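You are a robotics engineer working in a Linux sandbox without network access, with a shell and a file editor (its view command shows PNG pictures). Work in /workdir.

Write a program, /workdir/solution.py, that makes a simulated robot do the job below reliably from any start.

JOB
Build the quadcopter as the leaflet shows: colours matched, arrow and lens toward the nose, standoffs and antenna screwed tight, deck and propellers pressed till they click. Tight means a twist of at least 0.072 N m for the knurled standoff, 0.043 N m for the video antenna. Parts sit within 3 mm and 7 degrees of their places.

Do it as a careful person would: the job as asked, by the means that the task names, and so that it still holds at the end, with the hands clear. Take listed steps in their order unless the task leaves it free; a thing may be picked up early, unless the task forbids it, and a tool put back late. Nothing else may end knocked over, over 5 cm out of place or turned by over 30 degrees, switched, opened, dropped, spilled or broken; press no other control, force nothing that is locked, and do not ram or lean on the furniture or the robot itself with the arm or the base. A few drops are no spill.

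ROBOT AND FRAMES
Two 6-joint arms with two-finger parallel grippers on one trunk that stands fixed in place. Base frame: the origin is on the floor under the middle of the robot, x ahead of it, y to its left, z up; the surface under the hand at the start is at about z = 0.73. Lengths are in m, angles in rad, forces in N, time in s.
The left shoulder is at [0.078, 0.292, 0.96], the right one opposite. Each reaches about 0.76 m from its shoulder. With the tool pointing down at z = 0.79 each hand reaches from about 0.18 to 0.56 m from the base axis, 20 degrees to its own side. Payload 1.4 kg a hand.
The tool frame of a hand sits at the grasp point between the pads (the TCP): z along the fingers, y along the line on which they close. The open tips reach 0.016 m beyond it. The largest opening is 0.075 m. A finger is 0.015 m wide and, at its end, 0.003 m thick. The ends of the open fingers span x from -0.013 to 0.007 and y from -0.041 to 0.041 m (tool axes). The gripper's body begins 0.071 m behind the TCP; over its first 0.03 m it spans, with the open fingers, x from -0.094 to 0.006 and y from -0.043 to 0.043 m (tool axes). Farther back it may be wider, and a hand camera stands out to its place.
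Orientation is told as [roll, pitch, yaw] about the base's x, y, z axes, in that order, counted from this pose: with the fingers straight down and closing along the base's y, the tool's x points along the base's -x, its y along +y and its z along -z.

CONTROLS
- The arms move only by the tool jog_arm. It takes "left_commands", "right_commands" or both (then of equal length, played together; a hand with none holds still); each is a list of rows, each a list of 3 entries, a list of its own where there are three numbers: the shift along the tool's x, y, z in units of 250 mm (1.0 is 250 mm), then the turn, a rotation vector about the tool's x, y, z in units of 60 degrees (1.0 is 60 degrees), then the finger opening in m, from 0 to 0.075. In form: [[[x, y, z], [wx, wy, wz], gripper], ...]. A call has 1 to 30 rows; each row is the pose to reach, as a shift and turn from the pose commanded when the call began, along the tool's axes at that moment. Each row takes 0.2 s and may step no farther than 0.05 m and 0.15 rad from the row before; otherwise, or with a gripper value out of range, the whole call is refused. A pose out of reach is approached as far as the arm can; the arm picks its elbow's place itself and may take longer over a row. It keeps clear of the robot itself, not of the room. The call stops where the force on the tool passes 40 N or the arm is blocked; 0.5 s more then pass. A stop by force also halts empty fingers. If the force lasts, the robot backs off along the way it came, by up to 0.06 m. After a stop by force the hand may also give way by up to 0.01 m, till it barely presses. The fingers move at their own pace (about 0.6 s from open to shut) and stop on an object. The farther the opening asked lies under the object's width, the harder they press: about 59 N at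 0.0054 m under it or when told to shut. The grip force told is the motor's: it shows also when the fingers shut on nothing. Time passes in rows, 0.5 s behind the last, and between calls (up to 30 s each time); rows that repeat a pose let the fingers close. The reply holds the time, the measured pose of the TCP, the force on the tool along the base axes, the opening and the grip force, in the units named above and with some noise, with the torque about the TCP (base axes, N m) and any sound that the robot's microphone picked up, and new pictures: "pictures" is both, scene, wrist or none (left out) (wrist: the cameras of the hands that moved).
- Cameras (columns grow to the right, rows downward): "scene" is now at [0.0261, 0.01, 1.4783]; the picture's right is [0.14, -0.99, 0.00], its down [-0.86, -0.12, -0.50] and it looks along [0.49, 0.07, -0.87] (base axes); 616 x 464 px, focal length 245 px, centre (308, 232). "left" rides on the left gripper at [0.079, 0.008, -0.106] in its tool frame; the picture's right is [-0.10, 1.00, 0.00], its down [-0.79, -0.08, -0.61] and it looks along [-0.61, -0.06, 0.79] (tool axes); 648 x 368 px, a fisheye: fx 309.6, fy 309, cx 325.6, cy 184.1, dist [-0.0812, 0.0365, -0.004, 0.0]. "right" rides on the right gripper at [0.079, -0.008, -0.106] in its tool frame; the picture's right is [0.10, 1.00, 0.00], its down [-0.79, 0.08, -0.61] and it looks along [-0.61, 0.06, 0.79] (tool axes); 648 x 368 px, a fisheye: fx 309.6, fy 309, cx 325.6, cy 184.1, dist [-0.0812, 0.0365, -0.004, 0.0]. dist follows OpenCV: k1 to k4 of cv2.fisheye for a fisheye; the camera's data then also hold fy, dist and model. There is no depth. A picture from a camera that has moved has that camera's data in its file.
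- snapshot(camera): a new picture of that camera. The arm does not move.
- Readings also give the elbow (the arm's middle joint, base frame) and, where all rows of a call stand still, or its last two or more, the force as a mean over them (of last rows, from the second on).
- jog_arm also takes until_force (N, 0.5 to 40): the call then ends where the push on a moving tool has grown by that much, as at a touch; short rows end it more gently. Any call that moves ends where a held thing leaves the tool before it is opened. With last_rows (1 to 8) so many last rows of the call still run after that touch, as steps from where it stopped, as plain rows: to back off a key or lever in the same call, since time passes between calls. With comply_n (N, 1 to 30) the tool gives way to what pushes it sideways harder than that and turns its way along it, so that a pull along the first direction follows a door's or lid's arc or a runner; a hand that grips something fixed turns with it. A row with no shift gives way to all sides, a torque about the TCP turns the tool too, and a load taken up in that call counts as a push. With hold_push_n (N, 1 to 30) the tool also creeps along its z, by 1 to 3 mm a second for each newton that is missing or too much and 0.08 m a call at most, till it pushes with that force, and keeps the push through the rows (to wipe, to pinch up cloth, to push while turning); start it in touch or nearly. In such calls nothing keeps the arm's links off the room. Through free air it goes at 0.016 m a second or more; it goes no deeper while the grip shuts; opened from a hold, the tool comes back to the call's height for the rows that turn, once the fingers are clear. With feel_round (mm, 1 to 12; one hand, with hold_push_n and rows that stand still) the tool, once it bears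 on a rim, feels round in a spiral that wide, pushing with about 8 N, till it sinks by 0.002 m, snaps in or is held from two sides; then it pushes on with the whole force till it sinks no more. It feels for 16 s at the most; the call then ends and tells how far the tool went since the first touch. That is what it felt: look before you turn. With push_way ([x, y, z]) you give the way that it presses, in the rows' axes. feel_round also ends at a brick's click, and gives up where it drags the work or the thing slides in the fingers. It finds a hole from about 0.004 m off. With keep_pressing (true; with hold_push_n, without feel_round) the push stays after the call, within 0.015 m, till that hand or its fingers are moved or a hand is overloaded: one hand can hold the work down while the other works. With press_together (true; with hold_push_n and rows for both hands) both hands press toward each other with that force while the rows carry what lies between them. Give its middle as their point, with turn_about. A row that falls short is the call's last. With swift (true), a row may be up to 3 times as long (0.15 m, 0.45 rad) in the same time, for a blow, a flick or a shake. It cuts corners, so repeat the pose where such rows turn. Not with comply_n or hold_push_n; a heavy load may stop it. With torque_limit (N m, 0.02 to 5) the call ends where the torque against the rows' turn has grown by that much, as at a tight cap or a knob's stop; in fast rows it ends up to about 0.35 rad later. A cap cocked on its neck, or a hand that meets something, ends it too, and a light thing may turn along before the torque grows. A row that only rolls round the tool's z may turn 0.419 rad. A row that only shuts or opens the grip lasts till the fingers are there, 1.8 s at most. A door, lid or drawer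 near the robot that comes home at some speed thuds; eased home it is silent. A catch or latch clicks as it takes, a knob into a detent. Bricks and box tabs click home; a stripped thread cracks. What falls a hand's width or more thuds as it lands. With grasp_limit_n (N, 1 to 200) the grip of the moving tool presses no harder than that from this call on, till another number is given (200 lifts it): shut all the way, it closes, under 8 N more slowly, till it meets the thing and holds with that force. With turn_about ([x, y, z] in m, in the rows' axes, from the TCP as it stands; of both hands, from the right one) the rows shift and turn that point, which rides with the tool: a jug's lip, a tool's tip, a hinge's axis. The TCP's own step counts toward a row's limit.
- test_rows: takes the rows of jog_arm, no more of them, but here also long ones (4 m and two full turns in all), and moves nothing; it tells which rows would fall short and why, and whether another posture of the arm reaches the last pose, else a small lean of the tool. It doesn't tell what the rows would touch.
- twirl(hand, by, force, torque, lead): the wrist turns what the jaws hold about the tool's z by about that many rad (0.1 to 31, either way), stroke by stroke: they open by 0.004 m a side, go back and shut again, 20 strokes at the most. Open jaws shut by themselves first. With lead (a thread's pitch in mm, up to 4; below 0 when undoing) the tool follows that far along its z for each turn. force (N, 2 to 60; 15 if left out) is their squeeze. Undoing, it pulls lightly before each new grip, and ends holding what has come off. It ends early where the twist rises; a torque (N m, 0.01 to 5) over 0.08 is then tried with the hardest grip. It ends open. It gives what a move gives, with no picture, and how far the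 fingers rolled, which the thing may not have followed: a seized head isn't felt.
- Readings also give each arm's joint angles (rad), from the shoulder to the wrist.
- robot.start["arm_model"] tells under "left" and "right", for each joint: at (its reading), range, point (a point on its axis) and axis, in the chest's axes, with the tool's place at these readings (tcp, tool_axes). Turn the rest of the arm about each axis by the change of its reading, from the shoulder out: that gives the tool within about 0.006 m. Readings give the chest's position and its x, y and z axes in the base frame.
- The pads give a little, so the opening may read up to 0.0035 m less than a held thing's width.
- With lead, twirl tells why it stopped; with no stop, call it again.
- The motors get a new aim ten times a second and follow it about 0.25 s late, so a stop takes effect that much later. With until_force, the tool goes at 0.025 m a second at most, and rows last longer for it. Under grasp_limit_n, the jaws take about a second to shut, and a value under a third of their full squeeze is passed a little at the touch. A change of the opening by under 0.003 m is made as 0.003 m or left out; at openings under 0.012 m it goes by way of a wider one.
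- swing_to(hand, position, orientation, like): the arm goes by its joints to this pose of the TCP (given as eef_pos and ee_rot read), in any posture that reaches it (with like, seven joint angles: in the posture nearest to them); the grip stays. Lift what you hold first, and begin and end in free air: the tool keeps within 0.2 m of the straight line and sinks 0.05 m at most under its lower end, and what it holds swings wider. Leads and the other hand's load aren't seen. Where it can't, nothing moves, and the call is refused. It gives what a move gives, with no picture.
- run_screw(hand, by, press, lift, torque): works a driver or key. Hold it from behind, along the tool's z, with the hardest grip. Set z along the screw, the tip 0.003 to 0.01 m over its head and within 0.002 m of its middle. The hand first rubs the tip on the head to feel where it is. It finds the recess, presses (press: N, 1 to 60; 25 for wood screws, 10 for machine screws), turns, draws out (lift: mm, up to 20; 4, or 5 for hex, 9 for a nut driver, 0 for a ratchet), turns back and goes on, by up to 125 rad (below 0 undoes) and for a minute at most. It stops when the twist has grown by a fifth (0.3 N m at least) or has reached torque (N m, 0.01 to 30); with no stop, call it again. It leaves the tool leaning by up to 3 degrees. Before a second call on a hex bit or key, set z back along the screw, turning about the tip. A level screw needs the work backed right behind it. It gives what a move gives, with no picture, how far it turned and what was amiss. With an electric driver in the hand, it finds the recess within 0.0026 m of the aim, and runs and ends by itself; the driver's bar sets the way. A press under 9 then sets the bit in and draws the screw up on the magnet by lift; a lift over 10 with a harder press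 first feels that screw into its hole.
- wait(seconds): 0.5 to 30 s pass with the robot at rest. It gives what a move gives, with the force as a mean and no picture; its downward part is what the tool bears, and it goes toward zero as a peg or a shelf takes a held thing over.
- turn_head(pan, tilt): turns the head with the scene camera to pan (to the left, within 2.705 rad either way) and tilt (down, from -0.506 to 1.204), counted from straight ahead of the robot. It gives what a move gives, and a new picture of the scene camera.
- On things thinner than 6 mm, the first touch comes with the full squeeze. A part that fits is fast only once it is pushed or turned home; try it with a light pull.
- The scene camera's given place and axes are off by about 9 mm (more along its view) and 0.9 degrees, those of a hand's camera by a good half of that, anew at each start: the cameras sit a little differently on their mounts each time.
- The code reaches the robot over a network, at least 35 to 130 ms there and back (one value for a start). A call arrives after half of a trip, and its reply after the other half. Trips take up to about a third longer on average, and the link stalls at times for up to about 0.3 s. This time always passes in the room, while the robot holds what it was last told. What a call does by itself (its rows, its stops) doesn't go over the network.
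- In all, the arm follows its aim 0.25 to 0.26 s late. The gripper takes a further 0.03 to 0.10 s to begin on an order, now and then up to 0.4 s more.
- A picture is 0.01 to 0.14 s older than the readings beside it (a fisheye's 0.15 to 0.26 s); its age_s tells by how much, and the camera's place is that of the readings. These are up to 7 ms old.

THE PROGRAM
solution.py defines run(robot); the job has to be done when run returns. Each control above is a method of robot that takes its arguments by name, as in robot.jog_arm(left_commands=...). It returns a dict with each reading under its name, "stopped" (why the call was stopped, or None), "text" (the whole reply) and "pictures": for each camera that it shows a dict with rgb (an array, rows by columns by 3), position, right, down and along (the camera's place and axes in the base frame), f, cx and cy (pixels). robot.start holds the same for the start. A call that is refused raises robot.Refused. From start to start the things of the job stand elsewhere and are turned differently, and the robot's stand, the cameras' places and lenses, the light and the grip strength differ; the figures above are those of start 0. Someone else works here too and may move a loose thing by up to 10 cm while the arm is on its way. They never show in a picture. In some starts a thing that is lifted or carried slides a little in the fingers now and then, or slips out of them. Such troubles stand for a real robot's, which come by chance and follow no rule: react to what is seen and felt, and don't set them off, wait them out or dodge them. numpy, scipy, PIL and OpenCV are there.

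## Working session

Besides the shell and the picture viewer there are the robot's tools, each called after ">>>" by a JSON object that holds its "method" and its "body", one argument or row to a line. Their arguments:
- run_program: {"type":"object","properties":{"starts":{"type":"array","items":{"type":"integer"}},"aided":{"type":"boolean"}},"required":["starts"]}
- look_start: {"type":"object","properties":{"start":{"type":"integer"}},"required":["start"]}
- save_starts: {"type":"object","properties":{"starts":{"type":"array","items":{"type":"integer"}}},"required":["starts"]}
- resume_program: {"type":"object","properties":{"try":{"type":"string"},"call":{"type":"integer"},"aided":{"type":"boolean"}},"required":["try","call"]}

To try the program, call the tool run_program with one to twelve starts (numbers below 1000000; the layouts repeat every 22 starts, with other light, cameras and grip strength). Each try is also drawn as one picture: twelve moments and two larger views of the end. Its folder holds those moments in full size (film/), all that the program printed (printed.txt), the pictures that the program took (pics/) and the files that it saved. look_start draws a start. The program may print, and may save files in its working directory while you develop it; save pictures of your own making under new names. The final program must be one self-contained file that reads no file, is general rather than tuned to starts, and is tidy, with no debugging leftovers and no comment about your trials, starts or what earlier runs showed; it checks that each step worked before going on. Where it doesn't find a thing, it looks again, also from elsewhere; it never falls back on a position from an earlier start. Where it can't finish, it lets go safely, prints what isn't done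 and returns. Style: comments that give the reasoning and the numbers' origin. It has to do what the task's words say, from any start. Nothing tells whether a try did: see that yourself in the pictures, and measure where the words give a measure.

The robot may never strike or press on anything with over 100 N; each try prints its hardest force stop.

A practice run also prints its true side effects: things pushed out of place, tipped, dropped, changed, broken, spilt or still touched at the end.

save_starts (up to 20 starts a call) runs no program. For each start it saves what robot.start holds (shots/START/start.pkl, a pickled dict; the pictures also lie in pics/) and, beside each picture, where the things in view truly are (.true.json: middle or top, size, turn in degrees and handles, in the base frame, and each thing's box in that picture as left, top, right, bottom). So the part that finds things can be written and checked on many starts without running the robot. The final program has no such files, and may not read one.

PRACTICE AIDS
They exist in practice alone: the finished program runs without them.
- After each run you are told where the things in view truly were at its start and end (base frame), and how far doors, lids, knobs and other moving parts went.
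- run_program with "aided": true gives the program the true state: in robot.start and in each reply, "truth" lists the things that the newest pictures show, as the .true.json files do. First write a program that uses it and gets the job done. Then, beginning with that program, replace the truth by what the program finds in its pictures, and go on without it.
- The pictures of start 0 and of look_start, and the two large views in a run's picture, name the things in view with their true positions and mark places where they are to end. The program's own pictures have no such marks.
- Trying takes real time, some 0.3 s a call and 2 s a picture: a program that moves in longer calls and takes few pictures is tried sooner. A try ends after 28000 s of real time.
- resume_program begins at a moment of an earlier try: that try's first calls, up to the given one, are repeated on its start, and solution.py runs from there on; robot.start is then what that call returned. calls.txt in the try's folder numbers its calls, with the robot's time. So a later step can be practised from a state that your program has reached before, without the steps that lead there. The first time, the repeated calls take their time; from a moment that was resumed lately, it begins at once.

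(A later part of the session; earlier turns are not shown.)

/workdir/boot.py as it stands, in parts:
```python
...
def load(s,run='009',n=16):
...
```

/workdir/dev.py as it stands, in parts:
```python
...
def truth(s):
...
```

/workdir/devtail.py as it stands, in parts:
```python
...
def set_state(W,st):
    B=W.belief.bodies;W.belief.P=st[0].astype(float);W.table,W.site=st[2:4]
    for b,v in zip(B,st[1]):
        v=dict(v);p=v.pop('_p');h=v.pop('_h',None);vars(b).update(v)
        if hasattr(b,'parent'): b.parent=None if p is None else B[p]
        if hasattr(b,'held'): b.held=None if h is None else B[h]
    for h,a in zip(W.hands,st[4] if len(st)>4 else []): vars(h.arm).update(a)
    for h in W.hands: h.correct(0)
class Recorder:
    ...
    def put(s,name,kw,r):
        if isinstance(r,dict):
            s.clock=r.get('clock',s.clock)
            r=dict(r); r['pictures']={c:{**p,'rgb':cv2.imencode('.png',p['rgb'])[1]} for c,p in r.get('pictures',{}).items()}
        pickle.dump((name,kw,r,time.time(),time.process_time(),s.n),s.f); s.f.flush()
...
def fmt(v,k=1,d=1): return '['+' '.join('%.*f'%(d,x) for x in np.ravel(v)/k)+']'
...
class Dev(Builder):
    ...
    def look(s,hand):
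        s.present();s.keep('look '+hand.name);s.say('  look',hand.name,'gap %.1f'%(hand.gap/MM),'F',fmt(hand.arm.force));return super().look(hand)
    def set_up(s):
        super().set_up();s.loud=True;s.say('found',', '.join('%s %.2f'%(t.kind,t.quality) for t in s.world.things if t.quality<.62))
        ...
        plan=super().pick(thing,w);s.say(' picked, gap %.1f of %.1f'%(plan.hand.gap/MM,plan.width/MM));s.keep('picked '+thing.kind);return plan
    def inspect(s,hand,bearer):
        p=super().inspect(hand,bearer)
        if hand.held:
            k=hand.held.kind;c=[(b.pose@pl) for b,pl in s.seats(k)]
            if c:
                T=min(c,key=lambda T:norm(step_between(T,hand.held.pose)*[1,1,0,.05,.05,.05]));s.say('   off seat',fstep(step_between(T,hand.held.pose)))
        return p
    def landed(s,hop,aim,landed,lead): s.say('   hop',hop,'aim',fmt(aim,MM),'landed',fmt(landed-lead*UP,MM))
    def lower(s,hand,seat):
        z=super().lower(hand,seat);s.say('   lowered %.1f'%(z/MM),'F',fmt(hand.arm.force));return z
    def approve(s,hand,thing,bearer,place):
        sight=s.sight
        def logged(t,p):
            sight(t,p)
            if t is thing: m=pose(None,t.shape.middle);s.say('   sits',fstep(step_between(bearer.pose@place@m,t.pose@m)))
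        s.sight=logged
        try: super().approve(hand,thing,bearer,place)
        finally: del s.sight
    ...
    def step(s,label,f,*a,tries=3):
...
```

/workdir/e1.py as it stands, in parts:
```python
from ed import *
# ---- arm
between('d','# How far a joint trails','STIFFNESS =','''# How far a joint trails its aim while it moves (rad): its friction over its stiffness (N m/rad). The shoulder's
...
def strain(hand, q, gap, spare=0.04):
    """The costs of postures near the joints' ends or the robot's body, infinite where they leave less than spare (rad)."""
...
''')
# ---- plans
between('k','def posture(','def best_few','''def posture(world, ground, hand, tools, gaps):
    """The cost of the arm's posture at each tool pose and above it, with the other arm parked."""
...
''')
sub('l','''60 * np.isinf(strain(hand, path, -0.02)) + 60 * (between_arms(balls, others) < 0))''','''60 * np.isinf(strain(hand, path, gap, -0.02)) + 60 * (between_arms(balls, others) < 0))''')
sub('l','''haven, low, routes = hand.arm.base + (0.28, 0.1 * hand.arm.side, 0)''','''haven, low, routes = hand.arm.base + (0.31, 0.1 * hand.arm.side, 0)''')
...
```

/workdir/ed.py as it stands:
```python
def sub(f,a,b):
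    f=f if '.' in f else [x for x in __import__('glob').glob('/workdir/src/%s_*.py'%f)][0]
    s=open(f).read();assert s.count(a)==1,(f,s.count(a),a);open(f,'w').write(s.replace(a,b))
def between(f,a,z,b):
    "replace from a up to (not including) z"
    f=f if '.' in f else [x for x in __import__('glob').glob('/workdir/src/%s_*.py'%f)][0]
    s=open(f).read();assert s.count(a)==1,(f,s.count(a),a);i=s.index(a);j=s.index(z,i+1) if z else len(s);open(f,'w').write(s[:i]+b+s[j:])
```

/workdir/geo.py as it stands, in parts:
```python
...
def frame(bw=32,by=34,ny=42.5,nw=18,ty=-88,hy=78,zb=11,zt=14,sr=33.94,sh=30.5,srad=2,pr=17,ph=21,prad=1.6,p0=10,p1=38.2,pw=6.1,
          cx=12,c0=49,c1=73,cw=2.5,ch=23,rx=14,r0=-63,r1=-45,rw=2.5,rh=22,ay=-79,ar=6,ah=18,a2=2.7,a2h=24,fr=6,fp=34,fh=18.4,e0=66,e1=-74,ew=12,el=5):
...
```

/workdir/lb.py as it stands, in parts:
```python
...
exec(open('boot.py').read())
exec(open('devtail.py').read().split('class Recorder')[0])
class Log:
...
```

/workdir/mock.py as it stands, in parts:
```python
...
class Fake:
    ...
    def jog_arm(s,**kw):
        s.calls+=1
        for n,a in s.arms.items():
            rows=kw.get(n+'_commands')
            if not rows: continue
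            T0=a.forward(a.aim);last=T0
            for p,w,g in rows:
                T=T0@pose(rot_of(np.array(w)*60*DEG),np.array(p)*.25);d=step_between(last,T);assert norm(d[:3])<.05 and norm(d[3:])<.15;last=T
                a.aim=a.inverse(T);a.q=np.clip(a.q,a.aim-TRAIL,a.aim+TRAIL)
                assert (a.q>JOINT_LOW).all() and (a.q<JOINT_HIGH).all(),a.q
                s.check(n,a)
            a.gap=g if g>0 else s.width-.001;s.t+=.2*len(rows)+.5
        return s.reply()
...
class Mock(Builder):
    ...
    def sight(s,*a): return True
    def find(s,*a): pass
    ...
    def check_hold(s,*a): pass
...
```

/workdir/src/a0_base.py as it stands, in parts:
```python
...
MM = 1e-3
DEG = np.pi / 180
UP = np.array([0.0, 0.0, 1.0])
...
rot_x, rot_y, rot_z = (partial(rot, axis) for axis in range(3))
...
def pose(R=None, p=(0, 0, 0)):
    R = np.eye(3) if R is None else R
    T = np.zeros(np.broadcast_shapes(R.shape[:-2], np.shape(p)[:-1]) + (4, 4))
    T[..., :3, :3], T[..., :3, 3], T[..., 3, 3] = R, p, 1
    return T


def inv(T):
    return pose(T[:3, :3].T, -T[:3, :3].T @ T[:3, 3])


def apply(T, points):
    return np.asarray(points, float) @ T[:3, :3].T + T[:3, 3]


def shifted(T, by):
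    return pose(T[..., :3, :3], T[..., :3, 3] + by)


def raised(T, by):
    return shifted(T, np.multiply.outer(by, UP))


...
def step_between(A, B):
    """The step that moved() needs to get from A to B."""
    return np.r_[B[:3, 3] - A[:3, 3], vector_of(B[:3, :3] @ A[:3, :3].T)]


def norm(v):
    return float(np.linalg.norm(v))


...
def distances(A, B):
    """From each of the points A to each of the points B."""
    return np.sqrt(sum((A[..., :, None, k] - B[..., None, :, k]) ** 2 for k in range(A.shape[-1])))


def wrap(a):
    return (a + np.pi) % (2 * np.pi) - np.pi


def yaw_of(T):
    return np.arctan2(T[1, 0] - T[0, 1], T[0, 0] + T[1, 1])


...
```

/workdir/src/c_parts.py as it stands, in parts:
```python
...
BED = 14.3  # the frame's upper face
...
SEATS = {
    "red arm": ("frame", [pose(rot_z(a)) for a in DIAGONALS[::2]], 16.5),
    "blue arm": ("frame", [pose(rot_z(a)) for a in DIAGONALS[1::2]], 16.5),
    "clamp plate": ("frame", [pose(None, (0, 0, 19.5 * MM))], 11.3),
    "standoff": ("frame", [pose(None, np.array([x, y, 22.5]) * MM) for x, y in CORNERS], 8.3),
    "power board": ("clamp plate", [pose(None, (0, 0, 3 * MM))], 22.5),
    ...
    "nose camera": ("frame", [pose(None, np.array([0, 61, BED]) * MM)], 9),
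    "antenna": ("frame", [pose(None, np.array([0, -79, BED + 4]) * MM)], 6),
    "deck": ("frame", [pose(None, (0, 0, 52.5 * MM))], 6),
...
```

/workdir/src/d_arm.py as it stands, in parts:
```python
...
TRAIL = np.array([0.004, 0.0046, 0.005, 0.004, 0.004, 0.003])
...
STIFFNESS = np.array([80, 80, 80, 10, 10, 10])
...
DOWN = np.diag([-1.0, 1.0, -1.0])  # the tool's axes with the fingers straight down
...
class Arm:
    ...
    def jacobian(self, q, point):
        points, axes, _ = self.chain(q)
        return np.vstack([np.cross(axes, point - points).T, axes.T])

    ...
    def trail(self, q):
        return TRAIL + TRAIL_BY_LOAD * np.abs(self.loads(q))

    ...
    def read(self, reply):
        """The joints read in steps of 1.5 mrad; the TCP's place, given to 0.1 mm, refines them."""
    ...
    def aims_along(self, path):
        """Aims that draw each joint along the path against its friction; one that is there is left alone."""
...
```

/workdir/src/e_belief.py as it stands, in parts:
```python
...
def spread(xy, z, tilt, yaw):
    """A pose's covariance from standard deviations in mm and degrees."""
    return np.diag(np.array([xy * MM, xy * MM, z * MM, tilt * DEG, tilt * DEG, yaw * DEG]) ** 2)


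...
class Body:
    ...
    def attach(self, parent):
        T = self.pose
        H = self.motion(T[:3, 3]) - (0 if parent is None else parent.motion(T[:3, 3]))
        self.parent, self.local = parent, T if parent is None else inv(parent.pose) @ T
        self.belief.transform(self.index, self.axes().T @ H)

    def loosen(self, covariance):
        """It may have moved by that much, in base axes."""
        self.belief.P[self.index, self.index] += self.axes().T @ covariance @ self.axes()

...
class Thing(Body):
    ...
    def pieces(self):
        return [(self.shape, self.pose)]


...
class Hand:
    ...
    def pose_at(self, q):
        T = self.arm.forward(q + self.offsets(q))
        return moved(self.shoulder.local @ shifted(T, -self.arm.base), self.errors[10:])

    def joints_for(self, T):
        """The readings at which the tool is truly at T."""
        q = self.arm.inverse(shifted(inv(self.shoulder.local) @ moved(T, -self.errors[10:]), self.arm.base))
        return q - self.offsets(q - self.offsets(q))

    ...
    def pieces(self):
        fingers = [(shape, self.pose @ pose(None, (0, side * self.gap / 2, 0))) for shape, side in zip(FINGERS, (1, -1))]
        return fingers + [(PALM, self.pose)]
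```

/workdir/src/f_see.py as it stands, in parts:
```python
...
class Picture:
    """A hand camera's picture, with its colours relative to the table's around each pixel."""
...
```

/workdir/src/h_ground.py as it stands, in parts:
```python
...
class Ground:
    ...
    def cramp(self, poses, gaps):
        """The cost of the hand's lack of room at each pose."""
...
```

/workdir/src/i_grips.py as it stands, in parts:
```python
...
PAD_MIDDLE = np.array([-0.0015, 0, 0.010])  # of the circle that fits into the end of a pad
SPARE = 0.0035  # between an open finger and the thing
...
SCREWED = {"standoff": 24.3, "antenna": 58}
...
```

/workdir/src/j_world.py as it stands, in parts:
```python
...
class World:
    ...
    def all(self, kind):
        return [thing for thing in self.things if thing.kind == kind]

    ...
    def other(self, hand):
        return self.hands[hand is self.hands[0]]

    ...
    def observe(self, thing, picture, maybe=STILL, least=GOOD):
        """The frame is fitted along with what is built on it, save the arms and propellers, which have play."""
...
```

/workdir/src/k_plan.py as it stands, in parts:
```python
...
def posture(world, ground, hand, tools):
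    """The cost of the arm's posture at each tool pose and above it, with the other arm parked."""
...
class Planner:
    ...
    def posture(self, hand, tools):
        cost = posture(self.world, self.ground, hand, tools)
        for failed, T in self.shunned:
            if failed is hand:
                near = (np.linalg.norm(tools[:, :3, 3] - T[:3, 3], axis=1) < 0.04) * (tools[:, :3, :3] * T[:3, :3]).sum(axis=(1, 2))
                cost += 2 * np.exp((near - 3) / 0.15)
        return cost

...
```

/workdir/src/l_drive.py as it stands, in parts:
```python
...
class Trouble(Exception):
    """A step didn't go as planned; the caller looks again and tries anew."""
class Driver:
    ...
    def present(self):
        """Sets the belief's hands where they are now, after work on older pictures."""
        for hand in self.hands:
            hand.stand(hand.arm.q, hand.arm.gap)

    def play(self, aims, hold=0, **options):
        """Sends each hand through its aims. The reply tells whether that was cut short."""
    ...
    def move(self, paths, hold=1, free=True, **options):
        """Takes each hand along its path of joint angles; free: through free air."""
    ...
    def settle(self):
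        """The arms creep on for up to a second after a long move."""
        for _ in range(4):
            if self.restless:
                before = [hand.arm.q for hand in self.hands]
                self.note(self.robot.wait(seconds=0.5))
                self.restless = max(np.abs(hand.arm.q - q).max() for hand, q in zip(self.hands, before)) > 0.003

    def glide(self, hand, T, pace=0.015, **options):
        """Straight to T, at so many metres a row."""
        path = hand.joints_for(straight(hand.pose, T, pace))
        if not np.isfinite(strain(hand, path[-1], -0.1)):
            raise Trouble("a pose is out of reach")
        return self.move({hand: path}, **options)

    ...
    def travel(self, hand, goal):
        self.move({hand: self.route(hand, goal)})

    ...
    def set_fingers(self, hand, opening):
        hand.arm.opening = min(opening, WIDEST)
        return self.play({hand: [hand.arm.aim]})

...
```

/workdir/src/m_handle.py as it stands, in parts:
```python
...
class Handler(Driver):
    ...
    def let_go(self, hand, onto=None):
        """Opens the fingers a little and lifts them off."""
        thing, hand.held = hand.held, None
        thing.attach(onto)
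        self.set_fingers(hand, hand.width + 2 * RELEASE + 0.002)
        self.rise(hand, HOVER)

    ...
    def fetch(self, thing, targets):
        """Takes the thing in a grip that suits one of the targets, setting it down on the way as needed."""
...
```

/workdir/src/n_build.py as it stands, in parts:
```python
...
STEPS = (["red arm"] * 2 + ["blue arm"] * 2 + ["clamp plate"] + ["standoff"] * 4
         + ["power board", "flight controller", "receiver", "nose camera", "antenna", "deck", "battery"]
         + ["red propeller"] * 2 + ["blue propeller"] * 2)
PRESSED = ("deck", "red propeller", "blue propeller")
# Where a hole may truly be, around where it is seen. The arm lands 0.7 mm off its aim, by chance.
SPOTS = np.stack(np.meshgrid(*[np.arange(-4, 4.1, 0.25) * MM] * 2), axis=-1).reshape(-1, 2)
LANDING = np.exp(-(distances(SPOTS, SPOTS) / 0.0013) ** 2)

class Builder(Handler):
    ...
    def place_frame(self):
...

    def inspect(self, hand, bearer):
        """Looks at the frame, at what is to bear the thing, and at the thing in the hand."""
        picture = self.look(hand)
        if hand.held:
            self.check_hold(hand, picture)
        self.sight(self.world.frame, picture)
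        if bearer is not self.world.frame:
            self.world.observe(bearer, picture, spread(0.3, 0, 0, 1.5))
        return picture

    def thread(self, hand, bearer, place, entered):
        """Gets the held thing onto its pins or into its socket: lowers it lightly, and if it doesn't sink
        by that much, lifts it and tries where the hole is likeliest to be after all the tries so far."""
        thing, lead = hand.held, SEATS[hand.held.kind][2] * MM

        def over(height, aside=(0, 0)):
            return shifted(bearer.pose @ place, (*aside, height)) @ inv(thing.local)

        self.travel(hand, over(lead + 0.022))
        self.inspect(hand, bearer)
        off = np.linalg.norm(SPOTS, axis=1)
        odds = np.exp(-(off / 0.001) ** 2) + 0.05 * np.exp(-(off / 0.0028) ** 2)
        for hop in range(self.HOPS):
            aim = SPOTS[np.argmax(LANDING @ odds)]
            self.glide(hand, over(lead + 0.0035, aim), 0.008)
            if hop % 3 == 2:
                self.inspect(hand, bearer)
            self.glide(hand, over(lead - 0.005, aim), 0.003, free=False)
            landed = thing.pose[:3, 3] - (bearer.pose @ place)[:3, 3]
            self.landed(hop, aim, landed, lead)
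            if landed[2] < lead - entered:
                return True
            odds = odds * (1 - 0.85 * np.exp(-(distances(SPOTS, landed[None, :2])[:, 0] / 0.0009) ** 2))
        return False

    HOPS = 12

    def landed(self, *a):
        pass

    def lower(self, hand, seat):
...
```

```bash
cd /workdir; python3 - <<'E'
s=open('e1.py').read()
s='from ed import *\n'+s[s.index('# ---- plans'):].replace("between('k','def posture(','def best_few'","between('k','def posture(world','def best_few'")
s=s.replace("60 * np.isinf(strain(hand, path, gap, -0.02)) +","np.minimum(strain(hand, path, gap, -0.02) / 2, 60) +")
open('e1.py','w').write(s)
E
./py e1.py; ls v/w*.pkl; (./py mock.py 57 44 46 > v/m1.txt 2>&1 &) ; ./py mock.py 58 45 49 > v/m2.txt 2>&1; sleep 5; cat v/m1.txt v/m2.txt | cut -c1-1500
```

```text
v/w0.pkl
v/w44.pkl
v/w45.pkl
v/w46.pkl
v/w47.pkl
v/w48.pkl
v/w49.pkl
v/w5.pkl
v/w57.pkl
v/w58.pkl
v/w59.pkl
v/w60.pkl
v/w61.pkl
v/w62.pkl
57 cpu 75 robot 744 393 73 frame:l0/2 site [0.43 0.17] -10 | arm:l15/3 | arm:l0/3 | arm:l15/3 | arm:l15/6 | plate:l9/4 | stand:r0/20> r37/12> l0/3 HIT(8, [0.31, -0.11, 0.72]) | stand:r0/20> r37/12> l0/3 HIT(5, [0.31, -0.11, 0.73]) | stand:r0/20> r37/12> l0/3 HIT(6, [0.31, -0.11, 0.72]) | stand:r23/20> r37/12> l0/3 HIT(6, [0.31, -0.11, 0.72]) | board:l15/4 | contr:l8/3 | recei:l8/2 | camer:l8/2 | anten:r20/9> l0/3 | deck:l30/3 HIT(6, [0.62, 0.07, 0.72]) | batte:r30/7> l7/2 HIT(11, [0.37, -0.0, 0.72]) | prope:l7/3 HIT(8, [0.32, 0.09, 0.76]) | prope:l7/4 HIT(5, [0.53, 0.23, 0.76]) | prope:l45/9 | prope:l15/4
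44 cpu 63 robot 812 410 82 frame:l0/6> l0/2 site [0.4  0.09] -140 HIT(7, [0.33, 0.21, 0.72]) | arm:l0/3 | arm:l45/16> r15/3 | arm:l0/3 | arm:l30/4 HIT(4, [0.62, 0.41, 0.73]) | plate:l0/3 | stand:r15/21> l45/13> l0/3 HIT(8, [0.35, -0.12, 0.72]) | stand:r8/20> r37/12> r0/3 | stand:r0/20> r37/13> r0/3 | stand:r38/25> l45/14> l0/3 | board:l15/4 | contr:r23/9> l7/3 | recei:r15/2 | camer:l37/9> l7/2 | anten:r26/9> l0/3 | deck:l15/2 HIT(7, [0.57, 0.13, 0.73]) | batte:l15/2 HIT(8, [0.41, 0.1, 0.79]) | prope:l7/3 | prope:l7/3 | prope:l7/3 | prope:l38/7 HIT(9, [0.64, 0.48, 0.73])
46 cpu 60 robot 731 369 74 frame:l8/6> r15/7> r0/2 site [0.37 0.05] -90 | arm:l16/7 | arm:l15/3 | arm:l22/4 | arm:r15/10> l7/3 HIT(5, [0.37, -0.12, 0.72]) | plate:r14/3 | stand:r7/23> l37/12> r0/3 | stand:r7/20> l37/12> r0/3 | stand:r45/15> r0/2 | stand:r30/24> l37/12> l0/3 | board:l0/inf TROUBLE no grip fits the power board | contr:r8/4 | recei:r18/5 | camer:r15/2 | anten:r28/9> r0/3 | deck:r30/6 | batte:r7/2 | prope:l22/8 | prope:l8/3 | prope:l7/3 | prope:l7/4
58 cpu 72 robot 765 381 73 frame:r30/9> l15/2 site [0.41 0.11] -180 HIT(5, [0.66, -0.38, 0.73]) | arm:l0/3 | arm:r38/7 | arm:l15/4 | arm:l8/3 | plate:l0/3 HIT(8, [0.32, -0.08, 0.72]) | stand:r0/19> l37/12> l0/3 | stand:r7/21> l37/12> l0/3 | stand:r45/14> l0/3 | stand:r30/30> r37/13> l0/3 | board:r22/6 | contr:r30/10> l15/3 | recei:r30/4 | camer:r15/2 | anten:r18/9> l0/3 | deck:r29/3 | batte:r22/3 | prope:l30/5 HIT(12, [0.32, 0.01, 0.76]) | prope:l8/3 HIT(7, [0.51, 0.2, 0.76]) | prope:l30/5 | prope:l7/3
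45 cpu 81 robot 872 463 101 frame:l8/2 site [ 0.37 -0.07] -0 | arm:r13/7 | arm:l8/3 | arm:l0/3 | arm:l15/10> l23/3 HIT(10, [0.49, 0.35, 0.72]) | plate:l0/inf TROUBLE no grip fits the clamp plate | stand:r23/25> l0/19> l37/12> l0/3 HIT(7, [0.35, 0.07, 0.72]) | stand:r0/21> l37/12> l0/3 HIT(8, [0.36, 0.05, 0.72]) | stand:r23/25> r37/19> l0/3 | stand:r7/22> l0/19> l37/12> l0/3 HIT(6, [0.36, 0.06, 0.72]) | board:r0/30> l0/30> l0/30> l0/30> l0/30> TROUBLE no grip takes the power board to its place HIT(6, [0.36, 0.08, 0.72]) | contr:r8/30> l0/30> l0/30> l0/30> l0/30> TROUBLE no grip takes the flight controller to its place | recei:r12/2 HIT(9, [0.35, -0.11, 0.74]) | camer:l0/inf TROUBLE no grip fits the nose camera | anten:r2/3 | deck:r7/2 HIT(5, [0.51, -0.42, 0.73]) | batte:r1/2 | prope:l8/3 | prope:l7/3 | prope:l15/5 | prope:l30/14> l30/5
49 cpu 71 robot 753 385 76 frame:l0/6> r0/2 site [ 0.37 -0.03] -180 HIT(9, [0.41, 0.12, 0.72]) | arm:l8/3 | arm:l8/3 | arm:r18/6 | arm:l7/3 | plate:l0/3 | stand:r7/20> r37/13> l0/3 HIT(8, [0.42, 0.27, 0.72]) | stand:r5/20> r37/12> l0/2 HIT(4, [0.41, -0.38, 0.73]) | stand:r0/20> r37/12> l0/3 | stand:r8/20> r37/13> l0/4 | board:r15/11> r15/4 | contr:r7/3 | recei:r15/2 | camer:r37/4 HIT(9, [0.38, -0.1, 0.74]) | anten:r35/10> r0/3 | deck:r7/2 | batte:r8/2 | prope:r8/4 | prope:l30/5 | prope:l15/4 | prope:l30/5
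```

```bash
cd /workdir; cat > e1.py <<'E'
from ed import *
sub('mock.py',"a.q=np.clip(a.q,a.aim-TRAIL,a.aim+TRAIL)","tr=a.trail(a.q);a.q=np.clip(a.q,a.aim-tr,a.aim+tr)")
sub('c','np.array([0, -79, BED + 4]) * MM)], 6),','np.array([0, -79, BED + 4]) * MM)], 7.3),')
between('n','    def inspect(',None,'''    def inspect(self, hand, bearer):
        """Looks at the thing in the hand and at what is to bear it. From over the deck or a motor, little of the frame is seen."""
        picture = self.look(hand)
        if hand.held:
            self.check_hold(hand, picture)
        self.sight(self.world.frame if bearer.kind == "clamp plate" else bearer, picture)
        if bearer.kind == "clamp plate":
            self.world.observe(bearer, picture, spread(0.3, 0, 0, 1.5))
        return picture

    def thread(self, hand, bearer, place):
        """Gets the held thing onto its pins or into its socket: lowers it lightly, and if it doesn't sink home,
        lifts it and tries where the hole is likeliest to be after all the tries so far."""
        thing, lead = hand.held, SEATS[hand.held.kind][2] * MM

        def over(height, aside=(0, 0)):
            return shifted(bearer.pose @ place, (*aside, height)) @ inv(thing.local)

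        self.travel(hand, over(lead + 0.022))
        self.inspect(hand, bearer)
        off = np.linalg.norm(SPOTS, axis=1)
        odds, drift = np.exp(-(off / 0.001) ** 2) + 0.05 * np.exp(-(off / 0.0028) ** 2), np.zeros(2)
        for hop in range(12):
            aim = SPOTS[np.argmax(LANDING @ odds)]
            if hop:
                self.glide(hand, raised(hand.pose, lead + 0.008 - self.offset(thing, bearer, place)[2]), 0.008, free=False)
            if hop % 3 == 2:
                self.inspect(hand, bearer)
            self.close_in(hand, over(lead + 0.005, aim - drift))
            self.glide(hand, over(lead - 0.005, aim - drift), 0.003, free=False)
            landed = self.offset(thing, bearer, place)
            self.landed(hop, aim, landed, lead)
            if landed[2] < lead - 0.0013 and self.lower(hand, bearer, place):
                return
            drift += 0.4 * (landed[:2] - aim)
            odds = odds * (1 - 0.85 * np.exp(-(distances(SPOTS, landed[None, :2])[:, 0] / 0.0009) ** 2))
        raise Trouble("the " + thing.kind + " doesn't go on")

    def landed(self, *a):
        pass

    def offset(self, thing, bearer, place):
        return thing.pose[:3, 3] - (bearer.pose @ place)[:3, 3]

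    def lower(self, hand, bearer, place):
        """Lowers the held thing for as long as it follows, the more boldly the farther it is in. Tells whether it got home."""
        thing = hand.held
        lead, rest = SEATS[thing.kind][2] * MM, PROUD.get(thing.kind, 0) * MM
        home = min(rest + 0.003, lead - 0.002)
        for _ in range(4):
            x, y, before = self.offset(thing, bearer, place)
            aim = shifted(bearer.pose @ place, (x / 2, y / 2, max(2.5 * before - 1.5 * lead - 0.005, rest - 0.004)))
            self.glide(hand, aim @ inv(thing.local), 0.004, free=False)
            height = self.offset(thing, bearer, place)[2]
            if height < rest + 0.002 or height > before - 0.0015:
                break
        if home < height < lead - 0.004:
            self.lean_on(hand, 9)
            self.ease(hand)
        return self.offset(thing, bearer, place)[2] < home

    def bend(self, hand, q, force):
        """How far past its place each joint is aimed for a push straight down: by its share of the push over its
        stiffness. So the soft wrist doesn't tip the thing or push it sideways."""
        at = apply(hand.pose_at(q), PAD_MIDDLE) if hand.held is None else apply(hand.pose_at(q) @ hand.held.local, hand.held.shape.middle)
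        return hand.arm.jacobian(q, at)[:3].T @ (-force * UP) / STIFFNESS

    def lean_on(self, hand, force, q=None):
        q = hand.q if q is None else q
        bend = self.bend(hand, q, force)
        return self.play({hand: np.linspace(hand.arm.aim, q + bend + hand.arm.trail(q) * np.tanh(bend / 0.01), 5)[1:]}, 1)

    def ease(self, hand):
        """Takes the push off, so that the hand stays where it is when the fingers open."""
        self.play({hand: np.linspace(hand.arm.aim, hand.q, 3)[1:]}, 1)

    def press(self, hand):
        """Deck and propellers click at 12 to 18 N."""
        q = hand.q
        for force in (11, 19, 27, 33):
            reply = self.lean_on(hand, force, q)
            clicked = "heard: snap" in reply["text"] or "heard: click" in reply["text"]
            if clicked or reply["short"] or norm(hand.pose[:3, 3] - hand.pose_at(q)[:3, 3]) > 0.009:
                break
        self.play({hand: np.linspace(hand.arm.aim, q, 4)[1:]}, 1)
        if not clicked:
            raise Trouble("the " + hand.held.kind + " doesn't click")

    def swing_range(self, hand, thing):
        """The headings of the tool at which the longest clockwise stroke on that screw begins and ends; half a turn at most."""
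        yaws, ground, gap = np.arange(72) * -5 * DEG, self.world.ground(thing), hand.width + 2 * SPARE
        tools = np.array([self.on_screw(thing, yaw) for yaw in yaws])
        cost = np.minimum(posture(self.world, ground, hand, tools, gap) + np.minimum(ground.cramp(tools, gap), 8), 1e6)
        _, first, count = min((cost[np.arange(i, i + n + 1) % 72].sum() - 10 * n, i, n) for i in range(72) for n in range(4, 37))
        return yaws[first], yaws[first] - count * 5 * DEG

    def on_screw(self, thing, yaw):
        return pose(rot_z(yaw) @ DOWN, apply(thing.pose, (0, 0, SCREWED[thing.kind] * MM)) + 0.016 * UP)

    def heading(self, hand):
        return yaw_of(hand.pose @ pose(DOWN))

    def circle(self, hand, centre, by, pace):
        """Joint angles that turn the hand about an upright axis."""
        about, turns = pose(None, centre), np.linspace(0, by, int(abs(by) / pace) + 2)[1:]
        return hand.joints_for(about @ pose(rot_z(turns)) @ inv(about) @ hand.pose)

    def twist(self, hand, by, force, **options):
        path = self.circle(hand, hand.held.middle, by, 0.13)
        return self.play({hand: [aim + self.bend(hand, q, force) for aim, q in zip(hand.arm.aims_along(path), path)]}, **options)

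    def install(self, kind):
        world = self.world
        self.find(world.frame)
        thing = min((thing for thing in world.all(kind) if not thing.built), key=lambda thing: (not thing.found, norm(thing.middle - world.frame.middle)))
        self.find(thing)
        seats = self.seats(kind)
        plan = self.fetch(thing, lambda: np.array([body.pose @ place for body, place in seats]))
        self.finish(plan.hand, thing, *seats[plan.number])

    def finish(self, hand, thing, bearer, place):
        self.thread(hand, bearer, place)
        if thing.kind in PRESSED:
            self.press(hand)
            thing.built = True
        self.let_go(hand, bearer)
        self.approve(hand, thing, bearer, place)

    def approve(self, hand, thing, bearer, place):
        """Looks whether the thing sits in its place. If not, it counts as loose, to be picked up again.
        One picture tells heights only to about 2 mm, but the hand has felt these."""
        if thing.built:
            thing.put(bearer, bearer.pose @ place, spread(0.3, 0.2, 0.3, 1.5))
            return
        thing.loosen(spread(1, 1, 1.5, 1.5))
        picture = self.inspect(hand, bearer)
        self.sight(thing, picture)
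        middle = pose(None, thing.shape.middle)
        miss = step_between(thing.pose @ middle, bearer.pose @ place @ middle)
        if norm(miss[:3] * (1, 1, 0.65)) > 0.0035 or norm(miss[3:]) > 6.5 * DEG:
            raise Trouble("the " + thing.kind + " doesn't sit right")
        thing.put(bearer, bearer.pose @ place, spread(0.3, 0.2, 0.3, 1.5))
        self.world.observe(thing, picture)
        thing.built = True
''')
sub('n','''PRESSED = ("deck", "red propeller", "blue propeller")
''','''PRESSED = ("deck", "red propeller", "blue propeller")
# How far these stand above their places till they are pressed or screwed home (mm).
PROUD = {"deck": 1.2, "red propeller": 1.2, "blue propeller": 1.2, "standoff": 4, "antenna": 2.5}
''')
between('devtail.py','    def lower(s,hand,seat):','    def approve(','''    def lower(s,hand,bearer,place):
        ok=super().lower(hand,bearer,place);s.say('   lowered',ok,fmt(s.offset(hand.held,bearer,place),MM),'F',fmt(hand.arm.force));return ok
    def descend(s,hand,T,*a):
        n=s.robot.n;z=super().descend(hand,T,*a);s.say('   descended',s.robot.n-n,fmt(hand.pose[:3,3]-T[:3,3],MM),'F',fmt(hand.arm.force));return z
''')
E
./py e1.py; cat > ex.py <<'E'
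def extra(r): return ' / '.join(l for l in r['text'].split('\n') if not l.startswith(('left_','right_','chest','head','clock','truth')))[:300]
class Ex(Dev):
    def shoot(s,hand):
        s.settle();r=s.robot.snapshot(camera=hand.name);s.truth=r.get('truth') or []
        p=Picture(hand,r['pictures'][hand.name]);p.beside=s.world.other(hand).pieces();return p
    def tell(s,thing):
        T=s.truth if isinstance(s.truth,list) else s.truth.get('things',[])
        s.say('   TRUTH',len(T),[(t['name'][-8:],t['centre'],t.get('yaw'),t.get('tilt')) for t in T if 'frame' in t['name'] or thing.kind in t['name'] and norm(np.array(t['centre'])-thing.middle)<.03])
    def sub(s,hand,by,F,**o):
        y=s.heading(hand);p=hand.held.middle;r=s.twist(hand,by,F,**o)
        s.say('   twist %.2f got %.2f'%(by,wrap(s.heading(hand)-y)),'F',fmt(hand.arm.force),'M',fmt(hand.arm.torque,1,2),'moved',fmt(hand.held.middle-p,MM),'lag',fmt(hand.arm.aim-hand.q,MM,0),'gap %.1f'%(hand.gap/MM),extra(r));return r
    def regrip(s,hand,thing,bearer,place,first,limit):
        s.ease(hand);z=s.offset(thing,bearer,place)[2]
        d=s.offset(thing,bearer,place)*(1,1,0);bearer.loosen(spread(1.5,0,0,1.5))
        hand.held=None;thing.put(bearer,raised(bearer.pose@place,0.002),spread(.2,1,.3,0))
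        s.set_fingers(hand,hand.width+2*SPARE+.002)
        s.inspect(hand,bearer);s.tell(thing);s.say('   z %.1f'%(z/MM),'hand off',fmt(hand.pose[:3,3]-s.on_screw(thing,0)[:3,3],MM),'frame',fmt(bearer.pose[:3,3],MM),'%.1f'%(yaw_of(bearer.pose)/DEG))
        by=(first-s.heading(hand)+1)%(2*np.pi)-1
        s.move({hand:hand.joints_for(np.array([s.on_screw(thing,y) for y in s.heading(hand)+np.linspace(0,by,int(abs(by)/.13)+2)[1:]]))})
        s.inspect(hand,bearer);s.say('   back, hand off',fmt(hand.pose[:3,3]-s.on_screw(thing,0)[:3,3],MM),'frame',fmt(bearer.pose[:3,3],MM),'%.1f'%(yaw_of(bearer.pose)/DEG))
        if norm(hand.pose[:3,3]-s.on_screw(thing,0)[:3,3])>.0015: s.glide(hand,s.on_screw(thing,first),.004)
        hand.arm.opening=0;s.play({hand:[hand.arm.aim]},grasp_limit_n=limit)
        thing.attach(hand);hand.held=thing;c=apply(thing.local,(0,0,SCREWED[thing.kind]*MM));thing.local=shifted(thing.local,(0,-c[1],0))
        s.say('   gripped gap %.1f squeeze %.1f off'%(hand.gap/MM,hand.arm.squeeze),fmt(c-(0,0,.016),MM))
    def finish(s,hand,thing,bearer,place):
        k=thing.kind;n=sum(t.built for t in s.world.things if t.kind in SCREWED)
        if k not in SCREWED: return super().finish(hand,thing,bearer,place)
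        s.thread(hand,bearer,place);s.keep('threaded');s.inspect(hand,bearer);s.tell(thing)
        first,last=s.swing_range(hand,thing);s.say('  range %.0f %.0f now %.0f'%(first/DEG,last/DEG,s.heading(hand)/DEG))
        limit=(25,12)[(n+s.v)%2];stops=0
        for stroke in range(9):
            s.regrip(hand,thing,bearer,place,first,limit)
            for part in range(3):
                r=s.sub(hand,(last-first)/3,4,torque_limit=.1)
                if r['stopped']: break
            stops+=bool(r['stopped'])
            if stops>1 or s.robot.clock>680: break
        for limit,F,tl in ((12,4,.3),(25,8,.3),(200,14,.6))[:3 if n or s.v==0 else 2]:
            s.regrip(hand,thing,bearer,place,first,limit);s.say('  HARDER',limit,F,tl)
            for part in range(4):
                r=s.sub(hand,-.12,F,torque_limit=tl)
                if r['stopped']: break
        s.ease(hand);s.play({hand:[hand.arm.aim]},grasp_limit_n=200);thing.built=True;s.let_go(hand,bearer);bearer.loosen(spread(2,0,0,4));s.approve(hand,thing,bearer,place);s.inspect(hand,bearer);s.tell(thing)
def run(robot):
    D=Ex(robot);D.robot.turn_head(pan=2.6,tilt=-.4);D.set_up();W=D.world
    D.v=v=VAR.get(round(robot.start['left_eef_pos'][0]*1e4),0);D.say('variant',v)
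    D.step('frame',D.place_frame)
    for k in {0:['antenna','standoff'],1:STEPS[:6],3:['standoff','antenna']}[v]:
        if D.robot.clock<520: D.step(k,D.install,k,tries=3)
VAR= {3182: 0, 3745: 1, 3098: 2, 3058: 3, 3276: 4, 2691: 5, 3005: 6, 3516: 7}
E
./mk; cat > t5.py <<'E'
exec(open('mock.py').read().split("if __name__")[0])
exec(open('devtail.py').read());exec(open('ex.py').read())
World.observe=lambda *a:None
class M(Mock,Ex):
    def __init__(s,R): Builder.__init__(s,R);s.truth=[]
    def say(s,*a): print(*a)
    def keep(s,*a): pass
    def note(s,r): return Builder.note(s,r)
R=Fake();R.n=0;R.clock=0;B=R.B=M(R);B.v=0;set_state(B.world,pickle.load(open('v/w57.pkl','rb')));B.present();B.log=[];R.hits=[]
B.place_frame();B.install('antenna');print(R.t,R.hits)
E
./py t5.py 2>&1 | cut -c1-200 | (head -30; echo; tail -8)
```

```text
 plan frame [409 171 746] left lean 0 cost 2.4 to 0 [430 170 730] pad [0.0 0.0 17.3]
   descended 0 [0.1 0.3 -0.0] F [0.0 0.0 0.0]
 picked, gap 63.0 of 64.0
   descended 0 [0.0 0.0 0.1] F [0.0 0.0 0.0]
 plan antenna [584 -324 777] right lean 20 cost 8.9 to None [323 189 730] pad [0.0 0.0 62.1]
   descended 0 [-0.0 0.1 -0.0] F [0.0 0.0 0.0]
 picked, gap 14.0 of 15.0
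   descended 0 [0.5 -0.3 -0.0] F [0.0 0.0 0.0]
 plan antenna [323 189 766] left lean 0 cost 3.0 to 0 [416 92 748] pad [-0.0 -1.5 64.0]
   descended 0 [0.1 0.3 0.0] F [0.0 0.0 0.0]
 picked, gap 14.0 of 15.0
   off seat [0.2 0.2 29.3][0.0 0.0 -0.0]
   hop 0 aim [0.0 0.0] landed [0.1 -0.0 -5.0]
   lowered True [0.1 0.0 -1.5] F [0.0 0.0 0.0]
   off seat [0.1 0.0 -1.5][0.0 -0.0 -0.1]
   TRUTH 0 []
  range -285 -465 now -100
   TRUTH 0 []
   z -1.5 hand off [0.1 0.0 -3.5] frame [430.0 170.1 729.9] -10.0
   back, hand off [0.1 0.1 0.1] frame [430.0 170.1 729.9] -10.0
   gripped gap 14.0 squeeze 0.0 off [0.0 0.1 0.1]
   twist -1.05 got -1.05 F [0.0 0.0 0.0] M [0.00 0.00 0.00] moved [-1.3 4.0 -10.6] lag [4 13 -5 4 -2 -3] gap 14.0 
   twist -1.05 got -1.05 F [0.0 0.0 0.0] M [0.00 0.00 0.00] moved [-1.4 1.6 -10.2] lag [4 -13 5 -4 -4 -3] gap 14.0 
   twist -1.05 got -1.05 F [0.0 0.0 0.0] M [0.00 0.00 0.00] moved [-6.9 0.9 -10.4] lag [4 -12 5 -4 -4 -3] gap 14.0 
   TRUTH 0 []
   z -29.2 hand off [-9.3 6.2 -31.1] frame [430.0 170.1 729.9] -10.0
   back, hand off [0.1 0.1 0.1] frame [430.0 170.1 729.9] -10.0
   gripped gap 14.0 squeeze 0.0 off [0.1 0.1 0.1]
   twist -1.05 got -1.05 F [0.0 0.0 0.0] M [0.00 0.00 0.00] moved [-1.3 4.0 -10.6] lag [4 13 -5 4 -2 -3] gap 14.0 
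   twist -1.05 got -1.05 F [0.0 0.0 0.0] M [0.00 0.00 0.00] moved [-1.3 1.6 -10.2] lag [4 -13 5 -4 -4 -3] gap 14.0 

   gripped gap 14.0 squeeze 0.0 off [0.5 0.1 0.0]
  HARDER 200 14 0.6
   twist -0.12 got -0.12 F [0.0 0.0 0.0] M [0.00 0.00 0.00] moved [-16.5 21.7 -34.9] lag [-4 12 3 4 4 -3] gap 14.0 
   twist -0.12 got -0.12 F [0.0 0.0 0.0] M [0.00 0.00 0.00] moved [-6.8 13.4 -29.8] lag [4 12 5 -4 4 -3] gap 14.0 
   twist -0.12 got -0.11 F [0.0 0.0 0.0] M [0.00 0.00 0.00] moved [-2.7 7.4 -28.0] lag [4 12 5 -4 4 -3] gap 14.0 
   twist -0.12 got -0.11 F [0.0 0.0 0.0] M [0.00 0.00 0.00] moved [1.8 2.1 -18.8] lag [4 12 5 -4 4 -3] gap 14.0 
   TRUTH 0 []
231.69999999999973 [(46, [0.42, 0.09, 0.78]), (46, [0.42, 0.09, 0.78]), (46, [0.42, 0.09, 0.78]), (46, [0.42, 0.09, 0.78]), (46, [0.42, 0.09, 0.78]), (46, [0.42, 0.09, 0.78]), (46, [0.42, 0.09, 0.78])
```

```bash
cd /workdir; rm -rf mk_src; mkdir mk_src; (nice ./py mock.py 47 48 59 60 61 62 > v/m1.txt 2>&1 &)
```

```text
(no output)
```

>>> {"method": "run_program", "body": {
  "starts": [44,57,58],
  "aided": true
}}

```text
start 44: the program ran to its end; ended at 555 s after 335 calls; force stops 0; side effects: none; picture: runs/014_start44/film.png
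truly, at the start (base frame, m): quadcopter frame middle [0.419, 0.08, 0.745], turned -93.0 degrees; red motor arm middle [0.675, 0.516, 0.748], turned 172.0 degrees; blue motor arm middle [0.349, 0.376, 0.748], turned -159.0 degrees; red motor arm middle [0.476, 0.194, 0.748], turned 89.0 degrees; blue motor arm middle [0.64, 0.387, 0.748], turned 4.0 degrees; arm clamp plate middle [0.364, 0.192, 0.743], turned 51.0 degrees; green power board middle [0.322, -0.055, 0.734], turned -119.0 degrees; flight controller middle [0.627, -0.334, 0.736], turned 48.0 degrees; nose camera middle [0.604, 0.027, 0.741], turned 72.0 degrees; radio receiver middle [0.455, -0.052, 0.739], turned 136.0 degrees; small flight battery middle [0.298, -0.157, 0.743], turned 56.0 degrees; red propeller middle [0.353, 0.442, 0.739], turned -4.0 degrees; blue propeller middle [0.344, 0.529, 0.739], turned -45.0 degrees; red propeller middle [0.476, 0.395, 0.739], turned -121.0 degrees; blue propeller middle [0.649, 0.464, 0.739], turned 177.0 degrees; knurled standoff middle [0.659, -0.233, 0.736], turned -136.0 degrees
truly, at the end (base frame, m): quadcopter frame middle [0.284, 0.195, 0.745], turned 45.0 degrees; blue motor arm middle [0.349, 0.376, 0.748], turned -159.0 degrees; red motor arm middle [0.476, 0.194, 0.748], turned 89.0 degrees; blue motor arm middle [0.64, 0.387, 0.748], turned 4.0 degrees; arm clamp plate middle [0.328, 0.235, 0.743], turned 0.0 degrees; green power board middle [0.322, -0.055, 0.734], turned -119.0 degrees; flight controller middle [0.627, -0.334, 0.736], turned 48.0 degrees; nose camera middle [0.604, 0.027, 0.741], turned 72.0 degrees; radio receiver middle [0.455, -0.052, 0.739], turned 136.0 degrees; small flight battery middle [0.298, -0.157, 0.743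], turned 56.0 degrees; red propeller middle [0.353, 0.442, 0.739], turned -4.0 degrees; blue propeller middle [0.344, 0.529, 0.739], turned -45.0 degrees; red propeller middle [0.476, 0.395, 0.739], turned -121.0 degrees; knurled standoff middle [0.659, -0.233, 0.736], turned -136.0 degrees; knurled standoff middle [0.425, -0.221, 0.736], turned 98.0 degrees; knurled standoff middle [0.539, -0.034, 0.736], turned -67.0 degrees
failed antenna

start 57: the program ran to its end; ended at 579 s after 355 calls; force stops 1, the hardest at 40 N; side effects: none; picture: runs/014_start57/film.png
truly, at the start (base frame, m): quadcopter frame middle [0.414, 0.174, 0.745], turned -171.0 degrees; red motor arm middle [0.297, 0.262, 0.748], turned 58.0 degrees; blue motor arm middle [0.343, 0.402, 0.748], turned 27.0 degrees; red motor arm middle [0.481, 0.359, 0.754], turned 99.0 degrees; blue motor arm middle [0.561, 0.187, 0.748], turned 49.0 degrees; arm clamp plate middle [0.374, -0.073, 0.745], turned -23.0 degrees; green power board middle [0.417, 0.026, 0.734], turned -81.0 degrees; flight controller middle [0.337, 0.025, 0.736], turned 66.0 degrees; nose camera middle [0.294, -0.034, 0.741], turned 51.0 degrees; radio receiver middle [0.468, 0.026, 0.739], turned -155.0 degrees; small flight battery middle [0.675, -0.3, 0.743], turned -18.0 degrees; red propeller middle [0.436, 0.534, 0.739], turned 171.0 degrees; blue propeller middle [0.722, 0.313, 0.739], turned 175.0 degrees; red propeller middle [0.298, 0.52, 0.739], turned -37.0 degrees; blue propeller middle [0.561, 0.484, 0.739], turned -5.0 degrees; knurled standoff middle [0.489, -0.253, 0.736], turned -110.0 degrees
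truly, at the end (base frame, m): quadcopter frame middle [0.434, 0.17, 0.746], turned -11.0 degrees; red motor arm middle [0.373, 0.13, 0.754], turned -144.0 degrees; blue motor arm middle [0.391, 0.237, 0.754], turned 126.0 degrees; red motor arm middle [0.497, 0.219, 0.754], turned 35.0 degrees; blue motor arm middle [0.478, 0.112, 0.754], turned -55.0 degrees; arm clamp plate middle [0.435, 0.175, 0.764], turned 80.0 degrees; green power board middle [0.417, 0.026, 0.734], turned -81.0 degrees; flight controller middle [0.337, 0.025, 0.736], turned 66.0 degrees; nose camera middle [0.294, -0.034, 0.741], turned 51.0 degrees; radio receiver middle [0.468, 0.026, 0.739], turned -155.0 degrees; small flight battery middle [0.675, -0.3, 0.743], turned -18.0 degrees; red propeller middle [0.436, 0.534, 0.739], turned 171.0 degrees; blue propeller middle [0.722, 0.313, 0.739], turned 175.0 degrees; red propeller middle [0.298, 0.52, 0.739], turned -37.0 degrees; blue propeller middle [0.561, 0.484, 0.739], turned -5.0 degrees; knurled standoff middle [0.489, -0.253, 0.736], turned -110.0 degrees

start 58: the program ran to its end; ended at 770 s after 446 calls; force stops 0; side effects: none; picture: runs/014_start58/film.png
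truly, at the start (base frame, m): quadcopter frame middle [0.492, 0.033, 0.745], turned -95.0 degrees; red motor arm middle [0.327, 0.328, 0.748], turned 158.0 degrees; blue motor arm middle [0.465, 0.306, 0.754], turned 89.0 degrees; red motor arm middle [0.331, 0.095, 0.748], turned 96.0 degrees; blue motor arm middle [0.559, 0.164, 0.748], turned -159.0 degrees; arm clamp plate middle [0.281, -0.083, 0.743], turned 13.0 degrees; green power board middle [0.543, -0.261, 0.734], turned 66.0 degrees; flight controller middle [0.33, -0.436, 0.736], turned -18.0 degrees; nose camera middle [0.419, -0.055, 0.741], turned 69.0 degrees; radio receiver middle [0.431, -0.273, 0.739], turned 3.0 degrees; small flight battery middle [0.333, -0.27, 0.743], turned 56.0 degrees; red propeller middle [0.37, 0.498, 0.739], turned 1.0 degrees; blue propeller middle [0.627, 0.316, 0.739], turned -6.0 degrees; red propeller middle [0.636, 0.399, 0.739], turned -18.0 degrees; blue propeller middle [0.439, 0.454, 0.739], turned 173.0 degrees; knurled standoff middle [0.437, -0.436, 0.736], turned 104.0 degrees
truly, at the end (base frame, m): quadcopter frame middle [0.375, 0.201, 0.745], turned 85.0 degrees; red motor arm middle [0.327, 0.328, 0.748], turned 158.0 degrees; blue motor arm middle [0.465, 0.306, 0.754], turned 89.0 degrees; red motor arm middle [0.677, -0.393, 0.748], turned 0.0 degrees; blue motor arm middle [0.559, 0.164, 0.748], turned -159.0 degrees; arm clamp plate middle [0.281, -0.083, 0.743], turned 13.0 degrees; green power board middle [0.543, -0.261, 0.734], turned 66.0 degrees; flight controller middle [0.33, -0.436, 0.736], turned -18.0 degrees; nose camera middle [0.419, -0.055, 0.741], turned 69.0 degrees; radio receiver middle [0.431, -0.273, 0.739], turned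 3.0 degrees; small flight battery middle [0.333, -0.27, 0.743], turned 56.0 degrees; blue propeller middle [0.627, 0.316, 0.739], turned -6.0 degrees; red propeller middle [0.636, 0.399, 0.739], turned -18.0 degrees; blue propeller middle [0.439, 0.454, 0.739], turned 173.0 degrees; knurled standoff middle [0.437, -0.436, 0.736], turned 104.0 degrees; knurled standoff middle [0.456, 0.005, 0.736], turned 74.0 degrees
failed antenna
```

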